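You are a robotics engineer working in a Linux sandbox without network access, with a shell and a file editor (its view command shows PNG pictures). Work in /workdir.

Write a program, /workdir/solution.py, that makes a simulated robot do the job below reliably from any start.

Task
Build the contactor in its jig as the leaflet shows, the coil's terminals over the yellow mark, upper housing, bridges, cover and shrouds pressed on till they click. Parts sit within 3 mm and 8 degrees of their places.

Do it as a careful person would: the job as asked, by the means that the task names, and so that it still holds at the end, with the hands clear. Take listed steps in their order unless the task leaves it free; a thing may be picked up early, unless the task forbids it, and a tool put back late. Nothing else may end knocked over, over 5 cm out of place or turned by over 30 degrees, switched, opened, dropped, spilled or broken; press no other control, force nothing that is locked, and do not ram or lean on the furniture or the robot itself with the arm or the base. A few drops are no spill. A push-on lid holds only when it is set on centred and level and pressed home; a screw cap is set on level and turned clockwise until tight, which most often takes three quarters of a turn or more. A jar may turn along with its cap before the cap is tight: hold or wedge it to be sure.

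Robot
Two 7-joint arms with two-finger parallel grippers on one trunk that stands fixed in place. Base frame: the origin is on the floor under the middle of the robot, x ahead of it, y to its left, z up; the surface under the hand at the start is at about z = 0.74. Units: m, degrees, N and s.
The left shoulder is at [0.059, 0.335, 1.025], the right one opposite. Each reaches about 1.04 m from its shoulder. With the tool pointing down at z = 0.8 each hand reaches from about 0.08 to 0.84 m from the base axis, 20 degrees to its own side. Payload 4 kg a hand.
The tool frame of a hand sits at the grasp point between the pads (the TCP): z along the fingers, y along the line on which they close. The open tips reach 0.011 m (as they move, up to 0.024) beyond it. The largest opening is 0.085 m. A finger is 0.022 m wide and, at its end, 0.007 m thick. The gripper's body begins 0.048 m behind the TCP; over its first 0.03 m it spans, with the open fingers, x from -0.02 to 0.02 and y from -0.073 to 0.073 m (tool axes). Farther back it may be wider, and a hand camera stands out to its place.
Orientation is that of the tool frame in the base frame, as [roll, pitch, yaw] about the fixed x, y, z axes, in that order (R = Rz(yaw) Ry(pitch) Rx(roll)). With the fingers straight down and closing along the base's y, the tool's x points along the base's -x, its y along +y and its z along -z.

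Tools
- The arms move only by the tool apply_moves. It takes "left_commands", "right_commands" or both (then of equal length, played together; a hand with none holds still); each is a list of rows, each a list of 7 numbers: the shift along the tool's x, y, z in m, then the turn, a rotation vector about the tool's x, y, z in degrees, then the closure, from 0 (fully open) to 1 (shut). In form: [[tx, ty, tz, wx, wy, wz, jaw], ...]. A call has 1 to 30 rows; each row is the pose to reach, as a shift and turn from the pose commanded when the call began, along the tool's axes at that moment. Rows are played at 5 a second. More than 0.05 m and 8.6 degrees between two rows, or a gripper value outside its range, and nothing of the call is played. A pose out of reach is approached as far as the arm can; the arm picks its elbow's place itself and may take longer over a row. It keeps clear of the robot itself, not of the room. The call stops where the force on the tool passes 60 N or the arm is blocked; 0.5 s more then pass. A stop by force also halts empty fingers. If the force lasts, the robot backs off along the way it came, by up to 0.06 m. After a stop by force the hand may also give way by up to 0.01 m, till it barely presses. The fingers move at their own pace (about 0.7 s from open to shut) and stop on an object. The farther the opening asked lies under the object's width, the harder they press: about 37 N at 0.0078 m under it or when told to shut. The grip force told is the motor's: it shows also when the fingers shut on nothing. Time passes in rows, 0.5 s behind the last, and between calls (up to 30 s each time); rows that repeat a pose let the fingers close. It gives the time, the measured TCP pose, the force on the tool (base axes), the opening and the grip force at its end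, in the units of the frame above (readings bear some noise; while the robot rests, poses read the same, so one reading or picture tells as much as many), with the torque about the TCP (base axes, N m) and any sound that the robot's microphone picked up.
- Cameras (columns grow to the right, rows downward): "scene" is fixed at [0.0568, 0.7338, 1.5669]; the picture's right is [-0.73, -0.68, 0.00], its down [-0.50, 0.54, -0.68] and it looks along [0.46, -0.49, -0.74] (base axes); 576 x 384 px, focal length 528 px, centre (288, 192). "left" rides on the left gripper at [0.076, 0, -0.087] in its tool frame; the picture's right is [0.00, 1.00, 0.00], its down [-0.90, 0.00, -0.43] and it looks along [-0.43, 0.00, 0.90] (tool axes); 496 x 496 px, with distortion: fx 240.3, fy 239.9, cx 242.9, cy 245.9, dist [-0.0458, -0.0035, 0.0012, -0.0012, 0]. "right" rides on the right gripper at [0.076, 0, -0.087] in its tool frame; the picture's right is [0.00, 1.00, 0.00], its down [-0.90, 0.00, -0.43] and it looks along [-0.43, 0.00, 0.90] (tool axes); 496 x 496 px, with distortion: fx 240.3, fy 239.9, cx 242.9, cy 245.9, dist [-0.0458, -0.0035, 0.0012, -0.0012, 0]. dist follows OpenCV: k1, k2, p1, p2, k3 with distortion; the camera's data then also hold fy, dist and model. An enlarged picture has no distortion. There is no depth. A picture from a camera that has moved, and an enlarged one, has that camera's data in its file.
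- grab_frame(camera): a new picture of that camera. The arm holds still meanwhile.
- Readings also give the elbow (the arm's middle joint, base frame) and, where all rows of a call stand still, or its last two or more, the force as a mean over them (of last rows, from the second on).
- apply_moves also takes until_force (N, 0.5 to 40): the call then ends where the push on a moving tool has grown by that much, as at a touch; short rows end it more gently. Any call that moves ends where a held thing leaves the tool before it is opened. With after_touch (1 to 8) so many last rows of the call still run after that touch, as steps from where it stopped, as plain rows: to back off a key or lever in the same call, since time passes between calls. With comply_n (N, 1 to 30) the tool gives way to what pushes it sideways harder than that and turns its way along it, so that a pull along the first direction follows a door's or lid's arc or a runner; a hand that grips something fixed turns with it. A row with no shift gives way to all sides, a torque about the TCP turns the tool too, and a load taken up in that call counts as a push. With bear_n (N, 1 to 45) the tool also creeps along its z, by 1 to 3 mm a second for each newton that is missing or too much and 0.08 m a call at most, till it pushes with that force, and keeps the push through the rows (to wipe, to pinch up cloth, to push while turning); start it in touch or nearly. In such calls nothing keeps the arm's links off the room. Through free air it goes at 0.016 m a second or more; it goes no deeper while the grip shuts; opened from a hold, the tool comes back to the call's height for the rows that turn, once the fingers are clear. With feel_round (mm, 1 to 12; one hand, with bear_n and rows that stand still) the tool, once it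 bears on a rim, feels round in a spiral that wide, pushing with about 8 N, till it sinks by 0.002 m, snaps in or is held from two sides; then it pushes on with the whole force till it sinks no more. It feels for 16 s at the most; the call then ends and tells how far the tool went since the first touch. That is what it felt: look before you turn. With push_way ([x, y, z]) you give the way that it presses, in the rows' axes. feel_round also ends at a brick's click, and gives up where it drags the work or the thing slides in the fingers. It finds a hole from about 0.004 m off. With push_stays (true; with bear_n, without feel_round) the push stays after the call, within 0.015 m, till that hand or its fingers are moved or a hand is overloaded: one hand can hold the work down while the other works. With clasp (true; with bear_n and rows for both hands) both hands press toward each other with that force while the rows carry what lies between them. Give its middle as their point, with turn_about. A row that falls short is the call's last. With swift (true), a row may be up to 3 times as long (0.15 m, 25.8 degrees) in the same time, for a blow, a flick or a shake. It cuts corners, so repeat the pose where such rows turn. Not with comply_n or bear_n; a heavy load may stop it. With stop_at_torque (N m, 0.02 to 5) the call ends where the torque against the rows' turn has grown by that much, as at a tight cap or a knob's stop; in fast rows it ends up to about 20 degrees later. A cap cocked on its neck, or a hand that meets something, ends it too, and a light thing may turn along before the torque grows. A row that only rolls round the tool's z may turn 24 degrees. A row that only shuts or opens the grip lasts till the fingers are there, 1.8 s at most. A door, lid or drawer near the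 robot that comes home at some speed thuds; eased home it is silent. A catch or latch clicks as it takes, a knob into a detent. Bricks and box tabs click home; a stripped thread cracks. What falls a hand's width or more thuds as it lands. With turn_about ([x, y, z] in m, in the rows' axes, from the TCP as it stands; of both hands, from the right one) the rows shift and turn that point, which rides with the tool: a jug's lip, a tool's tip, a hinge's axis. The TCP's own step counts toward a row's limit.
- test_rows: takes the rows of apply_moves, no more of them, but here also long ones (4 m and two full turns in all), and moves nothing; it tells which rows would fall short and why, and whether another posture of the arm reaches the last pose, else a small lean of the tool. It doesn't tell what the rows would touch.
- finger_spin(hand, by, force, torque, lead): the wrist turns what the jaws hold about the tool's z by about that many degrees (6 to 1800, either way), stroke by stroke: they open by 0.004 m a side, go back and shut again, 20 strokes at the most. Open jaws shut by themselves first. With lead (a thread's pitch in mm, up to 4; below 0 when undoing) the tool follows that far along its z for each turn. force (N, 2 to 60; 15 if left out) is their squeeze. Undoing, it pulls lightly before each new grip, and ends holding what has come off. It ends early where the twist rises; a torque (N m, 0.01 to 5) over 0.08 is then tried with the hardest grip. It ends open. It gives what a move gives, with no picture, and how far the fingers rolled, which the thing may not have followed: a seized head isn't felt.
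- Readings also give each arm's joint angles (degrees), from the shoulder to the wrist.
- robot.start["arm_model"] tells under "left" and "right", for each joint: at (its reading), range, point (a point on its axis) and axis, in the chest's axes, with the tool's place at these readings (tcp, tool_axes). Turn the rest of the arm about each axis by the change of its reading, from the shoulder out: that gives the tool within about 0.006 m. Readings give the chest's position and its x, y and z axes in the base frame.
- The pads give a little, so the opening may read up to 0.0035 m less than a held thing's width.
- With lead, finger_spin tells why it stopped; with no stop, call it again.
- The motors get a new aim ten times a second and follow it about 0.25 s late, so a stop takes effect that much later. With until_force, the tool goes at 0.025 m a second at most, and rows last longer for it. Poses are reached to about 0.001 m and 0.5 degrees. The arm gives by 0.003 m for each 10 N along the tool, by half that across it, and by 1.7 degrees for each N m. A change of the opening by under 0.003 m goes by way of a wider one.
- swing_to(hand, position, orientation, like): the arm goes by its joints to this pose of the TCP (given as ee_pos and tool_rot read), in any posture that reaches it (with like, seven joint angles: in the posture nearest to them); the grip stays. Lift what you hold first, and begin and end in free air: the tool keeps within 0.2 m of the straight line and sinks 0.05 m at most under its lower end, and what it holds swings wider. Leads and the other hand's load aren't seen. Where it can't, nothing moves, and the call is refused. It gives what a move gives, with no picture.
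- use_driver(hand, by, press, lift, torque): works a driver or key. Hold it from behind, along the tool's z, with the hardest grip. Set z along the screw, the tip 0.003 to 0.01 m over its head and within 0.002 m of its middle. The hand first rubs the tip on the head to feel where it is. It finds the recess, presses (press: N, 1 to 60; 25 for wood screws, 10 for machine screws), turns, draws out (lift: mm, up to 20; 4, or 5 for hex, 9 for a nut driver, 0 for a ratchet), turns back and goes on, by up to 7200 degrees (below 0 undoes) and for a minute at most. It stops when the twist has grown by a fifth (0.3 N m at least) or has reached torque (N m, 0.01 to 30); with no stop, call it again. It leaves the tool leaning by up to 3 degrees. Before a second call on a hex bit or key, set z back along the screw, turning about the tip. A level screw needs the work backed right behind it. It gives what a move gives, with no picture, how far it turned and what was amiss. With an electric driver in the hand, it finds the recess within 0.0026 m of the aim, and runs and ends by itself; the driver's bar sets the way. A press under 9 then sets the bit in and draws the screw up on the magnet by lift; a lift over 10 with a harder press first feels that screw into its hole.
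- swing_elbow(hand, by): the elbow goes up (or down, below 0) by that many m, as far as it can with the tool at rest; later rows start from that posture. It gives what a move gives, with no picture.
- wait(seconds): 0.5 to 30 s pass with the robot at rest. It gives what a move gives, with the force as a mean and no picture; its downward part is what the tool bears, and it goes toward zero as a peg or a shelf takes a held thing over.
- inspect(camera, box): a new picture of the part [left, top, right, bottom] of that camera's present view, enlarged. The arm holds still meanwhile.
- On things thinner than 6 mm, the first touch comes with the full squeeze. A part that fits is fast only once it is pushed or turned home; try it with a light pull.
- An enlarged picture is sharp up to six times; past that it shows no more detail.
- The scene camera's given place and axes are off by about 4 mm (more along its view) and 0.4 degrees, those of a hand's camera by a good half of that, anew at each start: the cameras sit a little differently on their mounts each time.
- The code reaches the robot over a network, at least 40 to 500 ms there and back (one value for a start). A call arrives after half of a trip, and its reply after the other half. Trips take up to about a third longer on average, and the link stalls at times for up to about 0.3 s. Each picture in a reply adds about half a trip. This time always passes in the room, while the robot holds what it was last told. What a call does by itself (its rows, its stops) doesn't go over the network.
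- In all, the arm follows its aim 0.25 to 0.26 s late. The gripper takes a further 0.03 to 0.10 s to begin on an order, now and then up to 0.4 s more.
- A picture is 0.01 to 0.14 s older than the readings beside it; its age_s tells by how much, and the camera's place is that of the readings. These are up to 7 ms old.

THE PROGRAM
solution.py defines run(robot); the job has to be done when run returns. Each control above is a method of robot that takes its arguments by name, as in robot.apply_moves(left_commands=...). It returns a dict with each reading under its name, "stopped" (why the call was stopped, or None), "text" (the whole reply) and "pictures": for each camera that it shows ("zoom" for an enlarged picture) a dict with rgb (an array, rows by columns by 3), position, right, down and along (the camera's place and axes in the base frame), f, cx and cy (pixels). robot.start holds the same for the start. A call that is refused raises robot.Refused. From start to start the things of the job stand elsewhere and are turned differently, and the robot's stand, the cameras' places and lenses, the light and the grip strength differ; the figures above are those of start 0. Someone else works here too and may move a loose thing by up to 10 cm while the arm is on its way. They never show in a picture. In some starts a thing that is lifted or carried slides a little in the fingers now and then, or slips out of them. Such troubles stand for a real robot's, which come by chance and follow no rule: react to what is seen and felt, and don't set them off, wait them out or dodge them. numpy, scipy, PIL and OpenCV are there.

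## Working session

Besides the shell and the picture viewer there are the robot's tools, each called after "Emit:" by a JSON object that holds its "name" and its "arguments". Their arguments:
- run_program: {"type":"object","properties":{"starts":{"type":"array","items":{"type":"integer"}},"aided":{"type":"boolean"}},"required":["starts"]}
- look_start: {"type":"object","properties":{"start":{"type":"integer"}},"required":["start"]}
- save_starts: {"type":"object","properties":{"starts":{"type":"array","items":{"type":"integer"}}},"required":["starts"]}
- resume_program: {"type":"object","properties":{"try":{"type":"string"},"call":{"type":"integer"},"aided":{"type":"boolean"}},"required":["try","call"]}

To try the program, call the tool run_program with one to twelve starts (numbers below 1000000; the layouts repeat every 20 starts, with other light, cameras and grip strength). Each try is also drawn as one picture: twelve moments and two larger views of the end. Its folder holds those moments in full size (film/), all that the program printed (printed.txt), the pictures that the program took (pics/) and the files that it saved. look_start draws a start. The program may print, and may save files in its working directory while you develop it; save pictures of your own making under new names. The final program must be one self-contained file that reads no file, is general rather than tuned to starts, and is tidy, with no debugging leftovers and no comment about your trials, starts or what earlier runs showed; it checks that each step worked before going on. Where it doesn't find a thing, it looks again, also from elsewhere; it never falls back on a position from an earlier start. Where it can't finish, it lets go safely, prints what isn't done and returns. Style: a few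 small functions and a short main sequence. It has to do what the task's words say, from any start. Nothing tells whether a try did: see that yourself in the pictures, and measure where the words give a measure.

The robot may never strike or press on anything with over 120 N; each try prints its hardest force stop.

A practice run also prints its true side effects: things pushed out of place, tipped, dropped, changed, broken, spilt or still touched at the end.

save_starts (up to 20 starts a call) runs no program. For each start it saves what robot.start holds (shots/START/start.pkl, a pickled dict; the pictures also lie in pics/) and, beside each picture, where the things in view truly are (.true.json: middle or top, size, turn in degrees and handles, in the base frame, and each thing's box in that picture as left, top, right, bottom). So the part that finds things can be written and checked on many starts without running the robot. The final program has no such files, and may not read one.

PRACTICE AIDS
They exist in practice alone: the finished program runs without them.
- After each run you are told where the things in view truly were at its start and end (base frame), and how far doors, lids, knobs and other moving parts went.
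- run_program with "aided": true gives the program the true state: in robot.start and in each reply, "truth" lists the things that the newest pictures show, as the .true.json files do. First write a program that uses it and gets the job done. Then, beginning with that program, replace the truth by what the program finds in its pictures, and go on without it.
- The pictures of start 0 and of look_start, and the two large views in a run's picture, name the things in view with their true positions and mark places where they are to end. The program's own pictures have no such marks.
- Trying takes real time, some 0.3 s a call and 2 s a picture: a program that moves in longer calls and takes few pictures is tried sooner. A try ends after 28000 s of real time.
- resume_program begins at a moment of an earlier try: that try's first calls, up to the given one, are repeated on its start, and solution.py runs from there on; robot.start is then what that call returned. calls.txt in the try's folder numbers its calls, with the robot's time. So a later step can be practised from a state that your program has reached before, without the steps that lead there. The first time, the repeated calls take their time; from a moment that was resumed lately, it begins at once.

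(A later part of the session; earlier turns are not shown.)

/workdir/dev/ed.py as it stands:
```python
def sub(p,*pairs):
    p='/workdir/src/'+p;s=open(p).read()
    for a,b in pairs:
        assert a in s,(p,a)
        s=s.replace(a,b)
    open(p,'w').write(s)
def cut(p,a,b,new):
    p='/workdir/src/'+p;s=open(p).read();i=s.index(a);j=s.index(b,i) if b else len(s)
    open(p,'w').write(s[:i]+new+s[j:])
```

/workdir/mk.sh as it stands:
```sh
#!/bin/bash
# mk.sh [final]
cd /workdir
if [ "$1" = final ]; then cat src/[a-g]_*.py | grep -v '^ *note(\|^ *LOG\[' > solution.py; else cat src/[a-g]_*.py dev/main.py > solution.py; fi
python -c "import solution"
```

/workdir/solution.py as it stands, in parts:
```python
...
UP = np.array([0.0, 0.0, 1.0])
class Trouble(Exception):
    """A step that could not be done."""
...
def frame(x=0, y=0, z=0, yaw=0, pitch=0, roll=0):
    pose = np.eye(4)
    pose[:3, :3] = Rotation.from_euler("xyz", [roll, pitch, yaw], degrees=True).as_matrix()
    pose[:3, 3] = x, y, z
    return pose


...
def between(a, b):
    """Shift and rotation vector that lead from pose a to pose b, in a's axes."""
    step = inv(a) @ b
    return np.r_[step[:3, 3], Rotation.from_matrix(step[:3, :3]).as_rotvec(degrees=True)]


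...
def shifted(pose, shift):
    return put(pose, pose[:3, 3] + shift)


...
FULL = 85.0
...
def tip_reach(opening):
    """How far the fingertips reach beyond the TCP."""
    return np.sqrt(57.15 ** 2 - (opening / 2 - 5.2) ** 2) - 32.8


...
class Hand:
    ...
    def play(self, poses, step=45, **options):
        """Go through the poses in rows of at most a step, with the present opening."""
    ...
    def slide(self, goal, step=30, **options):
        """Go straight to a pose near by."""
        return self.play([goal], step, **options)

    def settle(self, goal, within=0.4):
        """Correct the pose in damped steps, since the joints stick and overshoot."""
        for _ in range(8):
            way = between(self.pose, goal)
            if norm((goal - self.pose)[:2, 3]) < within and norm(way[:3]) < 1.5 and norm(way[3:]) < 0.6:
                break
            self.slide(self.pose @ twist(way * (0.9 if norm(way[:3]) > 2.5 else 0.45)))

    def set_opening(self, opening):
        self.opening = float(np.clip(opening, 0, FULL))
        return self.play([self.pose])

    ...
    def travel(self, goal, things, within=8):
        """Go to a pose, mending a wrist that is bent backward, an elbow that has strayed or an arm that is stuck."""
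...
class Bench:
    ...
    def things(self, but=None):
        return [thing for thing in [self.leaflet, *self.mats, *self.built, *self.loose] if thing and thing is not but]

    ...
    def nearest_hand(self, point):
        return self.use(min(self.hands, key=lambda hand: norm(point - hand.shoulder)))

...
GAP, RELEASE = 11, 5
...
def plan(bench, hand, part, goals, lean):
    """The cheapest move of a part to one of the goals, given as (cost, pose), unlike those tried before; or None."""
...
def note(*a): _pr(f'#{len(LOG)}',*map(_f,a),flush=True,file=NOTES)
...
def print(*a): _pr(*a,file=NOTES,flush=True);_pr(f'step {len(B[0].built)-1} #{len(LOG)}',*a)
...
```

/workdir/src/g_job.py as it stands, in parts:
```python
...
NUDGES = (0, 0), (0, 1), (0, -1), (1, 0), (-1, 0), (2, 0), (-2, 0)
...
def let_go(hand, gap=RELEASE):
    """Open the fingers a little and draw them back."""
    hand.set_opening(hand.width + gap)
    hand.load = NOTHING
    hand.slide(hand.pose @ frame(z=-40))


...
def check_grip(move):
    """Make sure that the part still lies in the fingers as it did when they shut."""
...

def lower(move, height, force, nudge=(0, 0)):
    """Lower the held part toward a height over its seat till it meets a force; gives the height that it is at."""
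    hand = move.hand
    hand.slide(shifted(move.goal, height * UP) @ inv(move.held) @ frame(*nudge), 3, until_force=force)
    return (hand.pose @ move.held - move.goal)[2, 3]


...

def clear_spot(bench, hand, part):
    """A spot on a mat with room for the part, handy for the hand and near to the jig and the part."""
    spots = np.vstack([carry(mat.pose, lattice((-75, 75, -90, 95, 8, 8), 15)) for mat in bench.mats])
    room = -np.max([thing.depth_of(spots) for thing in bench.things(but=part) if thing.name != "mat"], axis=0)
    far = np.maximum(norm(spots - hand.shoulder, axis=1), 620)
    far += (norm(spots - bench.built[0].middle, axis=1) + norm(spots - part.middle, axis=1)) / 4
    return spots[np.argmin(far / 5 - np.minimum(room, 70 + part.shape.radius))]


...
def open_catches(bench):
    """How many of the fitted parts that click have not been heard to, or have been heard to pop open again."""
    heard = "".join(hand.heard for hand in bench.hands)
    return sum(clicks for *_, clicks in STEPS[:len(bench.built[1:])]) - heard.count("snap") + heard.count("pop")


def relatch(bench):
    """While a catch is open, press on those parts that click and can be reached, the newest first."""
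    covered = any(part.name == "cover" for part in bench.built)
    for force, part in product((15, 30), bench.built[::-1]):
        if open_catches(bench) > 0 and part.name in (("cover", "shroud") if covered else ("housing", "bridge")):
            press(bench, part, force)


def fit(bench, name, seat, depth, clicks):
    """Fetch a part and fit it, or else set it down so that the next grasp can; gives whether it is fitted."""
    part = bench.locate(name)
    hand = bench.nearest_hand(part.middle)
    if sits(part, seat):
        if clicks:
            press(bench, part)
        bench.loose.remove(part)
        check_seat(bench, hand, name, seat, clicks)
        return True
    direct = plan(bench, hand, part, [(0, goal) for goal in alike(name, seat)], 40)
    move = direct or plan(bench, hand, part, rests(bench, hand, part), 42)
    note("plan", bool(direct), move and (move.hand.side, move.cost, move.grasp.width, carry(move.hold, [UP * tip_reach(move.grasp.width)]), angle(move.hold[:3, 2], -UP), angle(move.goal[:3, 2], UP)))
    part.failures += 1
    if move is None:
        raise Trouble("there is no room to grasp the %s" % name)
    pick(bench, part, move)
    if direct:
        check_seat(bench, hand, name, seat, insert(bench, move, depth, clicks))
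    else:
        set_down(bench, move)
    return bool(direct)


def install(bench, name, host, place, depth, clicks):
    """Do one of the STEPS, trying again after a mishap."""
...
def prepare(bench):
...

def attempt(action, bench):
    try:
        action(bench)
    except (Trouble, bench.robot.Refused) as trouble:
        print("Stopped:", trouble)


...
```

```bash
cd /workdir; cp -r src src_v5; cat dev/ed.py; python - <<'E'
import sys; sys.path.insert(0,'dev')
from ed import *
cut('src/g_job.py','def lower(move','def clear_spot','''def ease_down(hand, seated, step=0.4):
    """Go down to a pose and a little past it, so softly that no catch is levered open; gives whether something clicked."""
    snaps = hand.heard.count("snap")
    hand.slide(shifted(seated, 1.5 * UP), step, until_force=2.5)
    for _ in range(120):
        note("   step", (hand.pose - seated)[:3, 3], hand.force)
        if hand.heard.count("snap") > snaps or hand.force[2] > 5.5 or (seated - hand.pose)[2, 3] > 3:
            break
        hand.slide(shifted(hand.pose, -0.5 * UP))
    return hand.heard.count("snap") > snaps


def insert(bench, move, depth, clicks):
    """Feel the held part into its seat and, if it clicks, press it home; gives whether it surely has latched."""
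    hand, slack = move.hand, 1.2 if move.grasp.name == "contact" else 1.7
    hand.travel(shifted(move.goal, (depth + 12) * UP) @ inv(move.held), bench.things())
    for nudge in NUDGES:
        check_grip(move)
        seated = move.goal @ inv(move.held) @ frame(*nudge)
        hand.settle(shifted(seated, (depth + 2) * UP), 0.3)
        clicked = ease_down(hand, seated, max(0.4, depth / 27))
        height = (hand.pose @ move.held - move.goal)[2, 3]
        note("down", nudge, between(move.goal, hand.pose @ move.held), hand.force)
        if height < 7 and clicked if clicks else height < slack:
            let_go(hand)
            return clicks and height < 3
        hand.slide(shifted(hand.pose, (depth + 6 - height) * UP), 10)
    raise Trouble("the %s does not go in" % move.grasp.name)


def press(bench, part):
    """Press on a part's top with both fingertips, a little away from the jig's axis where the cover would be in the way."""
    hand = bench.nearest_hand(part.middle)
    hand.opening = np.ptp(part.shape.bounds[1]) - 7
    outward = -0.15 * between(part.pose, bench.built[0].pose)[0]
    top = part.pose @ frame(outward, 0, part.shape.bounds[2, 1] + tip_reach(hand.opening))
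    touch = min((top @ frame(yaw=yaw, roll=180) for yaw in (0, 180)), key=hand.strain)
    above = shifted(touch, 10 * UP)
    hand.travel(above, bench.things())
    hand.settle(above)
    ease_down(hand, shifted(touch, -2 * UP))
    note("pressed", part, between(touch, hand.pose))
    hand.slide(above, 10)


def reseat(bench, part, lift=10):
    """Lift a fitted part a little, if it comes freely, and ease it home again: a catch that has popped then takes anew."""
    hand = bench.nearest_hand(part.middle)
    move = plan(bench, hand, part, [(0, part.pose)], 20)
    if move is None:
        raise Trouble("there is no room to grasp the %s" % part.name)
    at = move.start @ move.hold
    hand.opening = min(FULL, move.grasp.width + GAP)
    hand.travel(at @ frame(z=-40), bench.things())
    if not hand.slide(at, 2, until_force=3)["stopped"]:
        hand.settle(at, 0.3)
        hand.set_opening(0)
        hand.slide(shifted(at, lift * UP), 0.5, until_force=4)
        note("lifted", part, hand.width, between(at, hand.pose), hand.force)
        ease_down(hand, at)
    let_go(hand)


''')
cut('src/g_job.py','def relatch','def fit(','''def relatch(bench):
    """While a catch is open, press on the parts that click and can be reached, the newest first; then lift and reseat them."""
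    covered = any(part.name == "cover" for part in bench.built)
    for mend, part in product((press, reseat, press), bench.built[::-1]):
        if open_catches(bench) > 0 and part.name in (("cover", "shroud") if covered else ("housing", "bridge")):
            attempt(mend, bench, part)


''')
sub('src/g_job.py',('''def attempt(action, bench):
    try:
        action(bench)''','''def attempt(action, bench, *parts):
    try:
        action(bench, *parts)'''))
E
cat > /tmp/ov.py <<'E'
STEPS=STEPS[:5]+STEPS[11:12]+STEPS[-3:]
def hard(bench,part,force):
    hand = bench.nearest_hand(part.middle)
    hand.opening = np.ptp(part.shape.bounds[1]) - 7
    outward = -0.15 * between(part.pose, bench.built[0].pose)[0]
    top = part.pose @ frame(outward, 0, part.shape.bounds[2, 1] + tip_reach(hand.opening) + 8)
    above = min((top @ frame(yaw=yaw, roll=180) for yaw in (0, 180)), key=hand.strain)
    hand.travel(above, bench.things())
    hand.settle(above);hand.slide(above @ frame(z=12), 0.5, until_force=2.5);rec=[];n=len(hand.heard)
    for k in range(30):
        g=shifted(hand.pose,-0.5*UP);r=hand.play([g,g,g]);rec.append(round(hand.force[2],1))
        if k==0: note('keys',list(r),r['text'])
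        if hand.force[2]>force or 'pop' in hand.heard[n:]: break
    note('hard',part.name,rec,hand.heard[n:])
    hand.slide(above, 10)
def build(bench):
    prepare(bench)
    for step in STEPS:
        note("==", len(bench.built) - 1, step[0], CLOCK[0])
        install(bench, *step)
    cover,s1,s2=bench.built[-3:]
    def state(): 
        r=bench.robot.inspect(camera='right',box=[0,0,496,496])
        T=r['truth'];T=T['things'] if isinstance(T,dict) else T
        note('open',open_catches(bench),[(t['name'][-7:],np.array(t['centre'])*1000,t.get('tilt')) for t in T if t['name'].split()[-1] in('housing','cover','shroud','armature','bridge')])
    state()
    attempt(reseat,bench,cover);state()
    for s in s1,s2:
        if open_catches(bench)==0: attempt(lambda b:hard(b,s,32),bench)
        state()
        for up in (6,8,11,15,22):
            if open_catches(bench)==0: break
            attempt(reseat,bench,cover,up);state()
E
./mk.sh; cat /tmp/ov.py >> solution.py; python -c "import solution"
```

```text
def sub(p,*pairs):
    p='/workdir/src/'+p;s=open(p).read()
    for a,b in pairs:
        assert a in s,(p,a)
        s=s.replace(a,b)
    open(p,'w').write(s)
def cut(p,a,b,new):
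    p='/workdir/src/'+p;s=open(p).read();i=s.index(a);j=s.index(b,i) if b else len(s)
    open(p,'w').write(s[:i]+new+s[j:])
Traceback (most recent call last):
  File "<stdin>", line 3, in <module>
  File "/workdir/dev/ed.py", line 8, in cut
    p='/workdir/src/'+p;s=open(p).read();i=s.index(a);j=s.index(b,i) if b else len(s)
                          ~~~~^^^
FileNotFoundError: [Errno 2] No such file or directory: '/workdir/src/src/g_job.py'
```

Emit:
{"name": "run_program", "arguments": {"starts": [2,11,13], "aided": true}}

```text
start 2: the program crashed; ended at 526 s after 342 calls; force stops 0; side effects: none; picture: runs/030_start2/film.png
truly, at the start (base frame, m): magnet core middle [0.399, 0.102, 0.755], turned 126.0 degrees; blue bobbin middle [0.644, 0.477, 0.756], turned -101.0 degrees; return spring middle [0.48, 0.319, 0.754], turned 61.0 degrees; red armature middle [0.377, 0.302, 0.774], turned 126.0 degrees; fixed contact middle [0.558, 0.198, 0.755], turned 112.0 degrees; fixed contact middle [0.41, -0.025, 0.747], turned -13.0 degrees; fixed contact middle [0.555, -0.271, 0.755], turned 129.0 degrees; fixed contact middle [0.632, -0.221, 0.755], turned -72.0 degrees; fixed contact middle [0.63, 0.076, 0.747], turned 59.0 degrees; fixed contact middle [0.69, -0.263, 0.747], turned 71.0 degrees; upper housing middle [0.634, 0.369, 0.767], turned -94.0 degrees; contact bridge middle [0.359, -0.022, 0.747], turned 118.0 degrees; contact bridge middle [0.412, -0.252, 0.755], turned 123.0 degrees; contact bridge middle [0.429, -0.316, 0.751], turned -42.0 degrees; arc cover middle [0.427, 0.484, 0.755], turned 151.0 degrees; terminal shroud middle [0.534, -0.115, 0.759], turned -32.0 degrees
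truly, at the end (base frame, m): magnet core middle [0.54, 0.076, 0.77], turned 90.0 degrees; blue bobbin middle [0.54, 0.076, 0.781], turned -90.0 degrees; return spring middle [0.541, 0.077, 0.801], turned -57.0 degrees; red armature middle [0.54, 0.076, 0.815], turned 90.0 degrees; fixed contact middle [0.558, 0.198, 0.755], turned 112.0 degrees; fixed contact middle [0.41, -0.025, 0.747], turned -13.0 degrees; fixed contact middle [0.555, -0.271, 0.755], turned 129.0 degrees; fixed contact middle [0.632, -0.221, 0.755], turned -72.0 degrees; fixed contact middle [0.63, 0.076, 0.747], turned 59.0 degrees; fixed contact middle [0.69, -0.263, 0.747], turned 71.0 degrees; upper housing middle [0.54, 0.075, 0.817], turned -90.0 degrees; contact bridge middle [0.541, 0.076, 0.84], turned 90.0 degrees; contact bridge middle [0.412, -0.252, 0.755], turned 123.0 degrees; contact bridge middle [0.429, -0.315, 0.751], turned -42.0 degrees; arc cover middle [0.54, 0.075, 0.843], turned 90.0 degrees; terminal shroud middle [0.54, 0.04, 0.838], turned 90.0 degrees
step 8 #95 Trying again: the shroud is no longer where it was
Traceback (most recent call last):
  File "solution.py", line 1505, in run
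    try: _run(robot)
         ~~~~^^^^^^^
  File "solution.py", line 1469, in run
    attempt(action, bench)
    ~~~~~~~^^^^^^^^^^^^^^^
  File "solution.py", line 1448, in attempt
    action(bench)
    ~~~~~~^^^^^^^
  File "solution.py", line 1544, in build
    attempt(reseat,bench,cover);state()
            ^^^^^^
NameError: name 'reseat' is not defined

start 11: the program crashed; ended at 485 s after 338 calls; force stops 0; side effects: none; picture: runs/030_start11/film.png
truly, at the start (base frame, m): magnet core middle [0.504, -0.072, 0.755], turned -54.0 degrees; blue bobbin middle [0.438, 0.347, 0.756], turned -168.0 degrees; return spring middle [0.507, 0.176, 0.754], turned -61.0 degrees; red armature middle [0.517, 0.102, 0.77], turned 126.0 degrees; fixed contact middle [0.828, -0.288, 0.747], turned 104.0 degrees; fixed contact middle [0.725, -0.174, 0.755], turned -72.0 degrees; fixed contact middle [0.557, -0.102, 0.747], turned 106.0 degrees; fixed contact middle [0.687, -0.36, 0.755], turned -22.0 degrees; fixed contact middle [0.624, -0.143, 0.747], turned -98.0 degrees; fixed contact middle [0.615, -0.305, 0.755], turned -134.0 degrees; upper housing middle [0.612, 0.376, 0.766], turned -27.0 degrees; contact bridge middle [0.603, 0.113, 0.753], turned 66.0 degrees; contact bridge middle [0.454, 0.017, 0.747], turned 26.0 degrees; contact bridge middle [0.418, -0.28, 0.747], turned 43.0 degrees; arc cover middle [0.848, 0.241, 0.751], turned 68.0 degrees; terminal shroud middle [0.548, -0.206, 0.759], turned -147.0 degrees
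truly, at the end (base frame, m): magnet core middle [0.64, -0.025, 0.77], turned -90.0 degrees; blue bobbin middle [0.64, -0.025, 0.781], turned -90.0 degrees; return spring middle [0.641, -0.025, 0.801], turned -84.0 degrees; red armature middle [0.641, -0.025, 0.815], turned 90.0 degrees; fixed contact middle [0.828, -0.288, 0.747], turned 104.0 degrees; fixed contact middle [0.725, -0.174, 0.755], turned -72.0 degrees; fixed contact middle [0.557, -0.102, 0.747], turned 106.0 degrees; fixed contact middle [0.687, -0.36, 0.755], turned -22.0 degrees; fixed contact middle [0.624, -0.143, 0.747], turned -98.0 degrees; fixed contact middle [0.615, -0.305, 0.755], turned -134.0 degrees; upper housing middle [0.64, -0.025, 0.817], turned -90.0 degrees; contact bridge middle [0.641, -0.025, 0.84], turned 89.0 degrees; contact bridge middle [0.454, 0.017, 0.747], turned 26.0 degrees; contact bridge middle [0.418, -0.28, 0.747], turned 43.0 degrees; arc cover middle [0.64, -0.025, 0.843], turned 90.0 degrees; terminal shroud middle [0.64, -0.06, 0.838], turned -90.0 degrees
Traceback (most recent call last):
  File "solution.py", line 1505, in run
    try: _run(robot)
         ~~~~^^^^^^^
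  File "solution.py", line 1469, in run
    attempt(action, bench)
    ~~~~~~~^^^^^^^^^^^^^^^
  File "solution.py", line 1448, in attempt
    action(bench)
    ~~~~~~^^^^^^^
  File "solution.py", line 1544, in build
    attempt(reseat,bench,cover);state()
            ^^^^^^
NameError: name 'reseat' is not defined

start 13: the program crashed; ended at 600 s after 322 calls; force stops 0; side effects: none; picture: runs/030_start13/film.png
truly, at the start (base frame, m): magnet core middle [0.459, 0.088, 0.755], turned -96.0 degrees; blue bobbin middle [0.414, 0.174, 0.756], turned -54.0 degrees; return spring middle [0.348, 0.502, 0.746], turned -33.0 degrees; red armature middle [0.526, 0.537, 0.774], turned 27.0 degrees; fixed contact middle [0.688, -0.155, 0.747], turned -158.0 degrees; fixed contact middle [0.625, -0.211, 0.755], turned 167.0 degrees; fixed contact middle [0.378, 0.084, 0.747], turned -29.0 degrees; fixed contact middle [0.344, 0.018, 0.747], turned 131.0 degrees; fixed contact middle [0.456, -0.06, 0.755], turned -58.0 degrees; fixed contact middle [0.412, -0.251, 0.755], turned -42.0 degrees; upper housing middle [0.507, 0.355, 0.768], turned 22.0 degrees; contact bridge middle [0.454, -0.318, 0.747], turned -170.0 degrees; contact bridge middle [0.344, -0.083, 0.747], turned 33.0 degrees; contact bridge middle [0.555, -0.227, 0.755], turned -91.0 degrees; arc cover middle [0.634, 0.508, 0.759], turned -21.0 degrees; terminal shroud middle [0.645, -0.059, 0.755], turned 143.0 degrees
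truly, at the end (base frame, m): magnet core middle [0.54, 0.125, 0.77], turned -90.0 degrees; blue bobbin middle [0.538, 0.125, 0.781], turned -89.0 degrees; return spring middle [0.54, 0.126, 0.801], turned -63.0 degrees; red armature middle [0.54, 0.125, 0.815], turned -89.0 degrees; fixed contact middle [0.688, -0.155, 0.747], turned -158.0 degrees; fixed contact middle [0.625, -0.211, 0.755], turned 167.0 degrees; fixed contact middle [0.378, 0.084, 0.747], turned -29.0 degrees; fixed contact middle [0.344, 0.018, 0.747], turned 131.0 degrees; fixed contact middle [0.456, -0.06, 0.755], turned -58.0 degrees; fixed contact middle [0.412, -0.251, 0.755], turned -42.0 degrees; upper housing middle [0.54, 0.125, 0.817], turned -90.0 degrees; contact bridge middle [0.454, -0.318, 0.747], turned -170.0 degrees; contact bridge middle [0.54, 0.125, 0.84], turned -89.0 degrees; contact bridge middle [0.555, -0.227, 0.755], turned -91.0 degrees; arc cover middle [0.54, 0.125, 0.843], turned -89.0 degrees; terminal shroud middle [0.54, 0.089, 0.838], turned -90.0 degrees
Traceback (most recent call last):
  File "solution.py", line 1505, in run
    try: _run(robot)
         ~~~~^^^^^^^
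  File "solution.py", line 1469, in run
    attempt(action, bench)
    ~~~~~~~^^^^^^^^^^^^^^^
  File "solution.py", line 1448, in attempt
    action(bench)
    ~~~~~~^^^^^^^
  File "solution.py", line 1544, in build
    attempt(reseat,bench,cover);state()
            ^^^^^^
NameError: name 'reseat' is not defined
```

```bash
cd /workdir; python - <<'E'
import sys; sys.path.insert(0,'dev')
from ed import *
cut('g_job.py','def lower(move','def clear_spot','''def ease_down(hand, seated, step=0.4):
    """Go down to a pose and a little past it, so softly that no catch is levered open; gives whether something clicked."""
    snaps = hand.heard.count("snap")
    hand.slide(shifted(seated, 1.5 * UP), step, until_force=2.5)
    for _ in range(120):
        note("   step", (hand.pose - seated)[:3, 3], hand.force)
        if hand.heard.count("snap") > snaps or hand.force[2] > 5.5 or (seated - hand.pose)[2, 3] > 3:
            break
        hand.slide(shifted(hand.pose, -0.5 * UP))
    return hand.heard.count("snap") > snaps


def insert(bench, move, depth, clicks):
    """Feel the held part into its seat and, if it clicks, press it home; gives whether it surely has latched."""
    hand, slack = move.hand, 1.2 if move.grasp.name == "contact" else 1.7
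    hand.travel(shifted(move.goal, (depth + 12) * UP) @ inv(move.held), bench.things())
    for nudge in NUDGES:
        check_grip(move)
        seated = move.goal @ inv(move.held) @ frame(*nudge)
        hand.settle(shifted(seated, (depth + 2) * UP), 0.3)
        clicked = ease_down(hand, seated, max(0.4, depth / 27))
        height = (hand.pose @ move.held - move.goal)[2, 3]
        note("down", nudge, between(move.goal, hand.pose @ move.held), hand.force)
        if height < 7 and clicked if clicks else height < slack:
            let_go(hand)
            return clicks and height < 3
        hand.slide(shifted(hand.pose, (depth + 6 - height) * UP), 10)
    raise Trouble("the %s does not go in" % move.grasp.name)


def press(bench, part):
    """Press on a part's top with both fingertips, a little away from the jig's axis where the cover would be in the way."""
    hand = bench.nearest_hand(part.middle)
    hand.opening = np.ptp(part.shape.bounds[1]) - 7
    outward = -0.15 * between(part.pose, bench.built[0].pose)[0]
    top = part.pose @ frame(outward, 0, part.shape.bounds[2, 1] + tip_reach(hand.opening))
    touch = min((top @ frame(yaw=yaw, roll=180) for yaw in (0, 180)), key=hand.strain)
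    above = shifted(touch, 10 * UP)
    hand.travel(above, bench.things())
    hand.settle(above)
    ease_down(hand, shifted(touch, -2 * UP))
    note("pressed", part, between(touch, hand.pose))
    hand.slide(above, 10)


def reseat(bench, part, lift=10):
    """Lift a fitted part a little, if it comes freely, and ease it home again: a catch that has popped then takes anew."""
    hand = bench.nearest_hand(part.middle)
    move = plan(bench, hand, part, [(0, part.pose)], 20)
    if move is None:
        raise Trouble("there is no room to grasp the %s" % part.name)
    at = move.start @ move.hold
    hand.opening = min(FULL, move.grasp.width + GAP)
    hand.travel(at @ frame(z=-40), bench.things())
    if not hand.slide(at, 2, until_force=3)["stopped"]:
        hand.settle(at, 0.3)
        hand.set_opening(0)
        hand.slide(shifted(at, lift * UP), 0.5, until_force=4)
        note("lifted", part, hand.width, between(at, hand.pose), hand.force)
        ease_down(hand, at)
    let_go(hand)


''')
cut('g_job.py','def relatch','def fit(','''def relatch(bench):
    """While a catch is open, press on the parts that click and can be reached, the newest first; then lift and reseat them."""
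    covered = any(part.name == "cover" for part in bench.built)
    for mend, part in product((press, reseat, press), bench.built[::-1]):
        if open_catches(bench) > 0 and part.name in (("cover", "shroud") if covered else ("housing", "bridge")):
            attempt(mend, bench, part)


''')
sub('g_job.py',('''def attempt(action, bench):
    try:
        action(bench)''','''def attempt(action, bench, *parts):
    try:
        action(bench, *parts)'''))
E
./mk.sh; cat /tmp/ov.py >> solution.py; python -c "import solution; print(solution.reseat, solution.ease_down)"; python -m pyflakes solution.py 2>&1 | head
```

```text
<function reseat at 0x7f0e91f6a5c0> <function ease_down at 0x7f0e91f6a3e0>
python3.13: No module named pyflakes
```

Emit:
{"name": "run_program", "arguments": {"starts": [2,11,13], "aided": true}}

```text
start 2: the program ran to its end; ended at 972 s after 667 calls; force stops 0; side effects: none; picture: runs/031_start2/film.png
truly, at the start (base frame, m): magnet core middle [0.399, 0.102, 0.755], turned 126.0 degrees; blue bobbin middle [0.644, 0.477, 0.756], turned -101.0 degrees; return spring middle [0.48, 0.319, 0.754], turned 61.0 degrees; red armature middle [0.377, 0.302, 0.774], turned 126.0 degrees; fixed contact middle [0.558, 0.198, 0.755], turned 112.0 degrees; fixed contact middle [0.41, -0.025, 0.747], turned -13.0 degrees; fixed contact middle [0.555, -0.271, 0.755], turned 129.0 degrees; fixed contact middle [0.632, -0.221, 0.755], turned -72.0 degrees; fixed contact middle [0.63, 0.076, 0.747], turned 59.0 degrees; fixed contact middle [0.69, -0.263, 0.747], turned 71.0 degrees; upper housing middle [0.634, 0.369, 0.767], turned -94.0 degrees; contact bridge middle [0.359, -0.022, 0.747], turned 118.0 degrees;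 contact bridge middle [0.412, -0.252, 0.755], turned 123.0 degrees; contact bridge middle [0.429, -0.316, 0.751], turned -42.0 degrees; arc cover middle [0.427, 0.484, 0.755], turned 151.0 degrees; terminal shroud middle [0.534, -0.115, 0.759], turned -32.0 degrees
truly, at the end (base frame, m): magnet core middle [0.541, 0.075, 0.77], turned 90.0 degrees; blue bobbin middle [0.539, 0.075, 0.781], turned -90.0 degrees; return spring middle [0.541, 0.075, 0.801], turned 81.0 degrees; red armature middle [0.541, 0.075, 0.815], turned 90.0 degrees; fixed contact middle [0.558, 0.198, 0.755], turned 112.0 degrees; fixed contact middle [0.41, -0.025, 0.747], turned -13.0 degrees; fixed contact middle [0.555, -0.271, 0.755], turned 129.0 degrees; fixed contact middle [0.632, -0.221, 0.755], turned -72.0 degrees; fixed contact middle [0.63, 0.076, 0.747], turned 59.0 degrees; fixed contact middle [0.69, -0.263, 0.747], turned 71.0 degrees; upper housing middle [0.54, 0.076, 0.816], turned -90.0 degrees; contact bridge middle [0.541, 0.075, 0.84], turned 90.0 degrees; contact bridge middle [0.412, -0.252, 0.755], turned 123.0 degrees; contact bridge middle [0.429, -0.316, 0.751], turned -42.0 degrees; arc cover middle [0.54, 0.076, 0.843], turned 90.0 degrees; terminal shroud middle [0.54, 0.04, 0.838], turned 90.0 degrees
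step 9 #99 The contactor is built.

start 11: the program ran to its end; ended at 1059 s after 801 calls; force stops 0; side effects: none; picture: runs/031_start11/film.png
truly, at the start (base frame, m): magnet core middle [0.504, -0.072, 0.755], turned -54.0 degrees; blue bobbin middle [0.438, 0.347, 0.756], turned -168.0 degrees; return spring middle [0.507, 0.176, 0.754], turned -61.0 degrees; red armature middle [0.517, 0.102, 0.77], turned 126.0 degrees; fixed contact middle [0.828, -0.288, 0.747], turned 104.0 degrees; fixed contact middle [0.725, -0.174, 0.755], turned -72.0 degrees; fixed contact middle [0.557, -0.102, 0.747], turned 106.0 degrees; fixed contact middle [0.687, -0.36, 0.755], turned -22.0 degrees; fixed contact middle [0.624, -0.143, 0.747], turned -98.0 degrees; fixed contact middle [0.615, -0.305, 0.755], turned -134.0 degrees; upper housing middle [0.612, 0.376, 0.766], turned -27.0 degrees; contact bridge middle [0.603, 0.113, 0.753], turned 66.0 degrees; contact bridge middle [0.454, 0.017, 0.747], turned 26.0 degrees; contact bridge middle [0.418, -0.28, 0.747], turned 43.0 degrees; arc cover middle [0.848, 0.241, 0.751], turned 68.0 degrees; terminal shroud middle [0.548, -0.206, 0.759], turned -147.0 degrees
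truly, at the end (base frame, m): magnet core middle [0.641, -0.024, 0.77], turned -90.0 degrees; blue bobbin middle [0.639, -0.025, 0.781], turned -90.0 degrees; return spring middle [0.641, -0.025, 0.801], turned -60.0 degrees; red armature middle [0.641, -0.025, 0.815], turned 90.0 degrees; fixed contact middle [0.828, -0.288, 0.747], turned 104.0 degrees; fixed contact middle [0.725, -0.174, 0.755], turned -72.0 degrees; fixed contact middle [0.557, -0.102, 0.747], turned 106.0 degrees; fixed contact middle [0.687, -0.36, 0.755], turned -22.0 degrees; fixed contact middle [0.624, -0.143, 0.747], turned -98.0 degrees; fixed contact middle [0.615, -0.305, 0.755], turned -134.0 degrees; upper housing middle [0.64, -0.025, 0.816], turned -90.0 degrees; contact bridge middle [0.641, -0.025, 0.84], turned 89.0 degrees; contact bridge middle [0.454, 0.017, 0.747], turned 26.0 degrees; contact bridge middle [0.418, -0.28, 0.747], turned 43.0 degrees; arc cover middle [0.64, -0.025, 0.843], turned 90.0 degrees; terminal shroud middle [0.64, -0.061, 0.838], turned -90.0 degrees
step 9 #101 The contactor is built.

start 13: the program ran to its end; ended at 1203 s after 672 calls; force stops 0; side effects: none; picture: runs/031_start13/film.png
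truly, at the start (base frame, m): magnet core middle [0.459, 0.088, 0.755], turned -96.0 degrees; blue bobbin middle [0.414, 0.174, 0.756], turned -54.0 degrees; return spring middle [0.348, 0.502, 0.746], turned -33.0 degrees; red armature middle [0.526, 0.537, 0.774], turned 27.0 degrees; fixed contact middle [0.688, -0.155, 0.747], turned -158.0 degrees; fixed contact middle [0.625, -0.211, 0.755], turned 167.0 degrees; fixed contact middle [0.378, 0.084, 0.747], turned -29.0 degrees; fixed contact middle [0.344, 0.018, 0.747], turned 131.0 degrees; fixed contact middle [0.456, -0.06, 0.755], turned -58.0 degrees; fixed contact middle [0.412, -0.251, 0.755], turned -42.0 degrees; upper housing middle [0.507, 0.355, 0.768], turned 22.0 degrees; contact bridge middle [0.454, -0.318, 0.747], turned -170.0 degrees; contact bridge middle [0.344, -0.083, 0.747], turned 33.0 degrees; contact bridge middle [0.555, -0.227, 0.755], turned -91.0 degrees; arc cover middle [0.634, 0.508, 0.759], turned -21.0 degrees; terminal shroud middle [0.645, -0.059, 0.755], turned 143.0 degrees
truly, at the end (base frame, m): magnet core middle [0.54, 0.125, 0.77], turned -89.0 degrees; blue bobbin middle [0.539, 0.126, 0.781], turned -90.0 degrees; return spring middle [0.54, 0.126, 0.801], turned -154.0 degrees; red armature middle [0.541, 0.125, 0.815], turned -90.0 degrees; fixed contact middle [0.688, -0.155, 0.747], turned -158.0 degrees; fixed contact middle [0.625, -0.211, 0.755], turned 167.0 degrees; fixed contact middle [0.378, 0.084, 0.747], turned -29.0 degrees; fixed contact middle [0.344, 0.018, 0.747], turned 131.0 degrees; fixed contact middle [0.456, -0.06, 0.755], turned -58.0 degrees; fixed contact middle [0.412, -0.251, 0.755], turned -42.0 degrees; upper housing middle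 [0.54, 0.126, 0.816], turned -90.0 degrees; contact bridge middle [0.454, -0.318, 0.747], turned -170.0 degrees; contact bridge middle [0.541, 0.125, 0.84], turned 91.0 degrees; contact bridge middle [0.555, -0.227, 0.755], turned -91.0 degrees; arc cover middle [0.54, 0.126, 0.843], turned -90.0 degrees; terminal shroud middle [0.54, 0.09, 0.838], turned -90.0 degrees
step 9 #99 The contactor is built.
```

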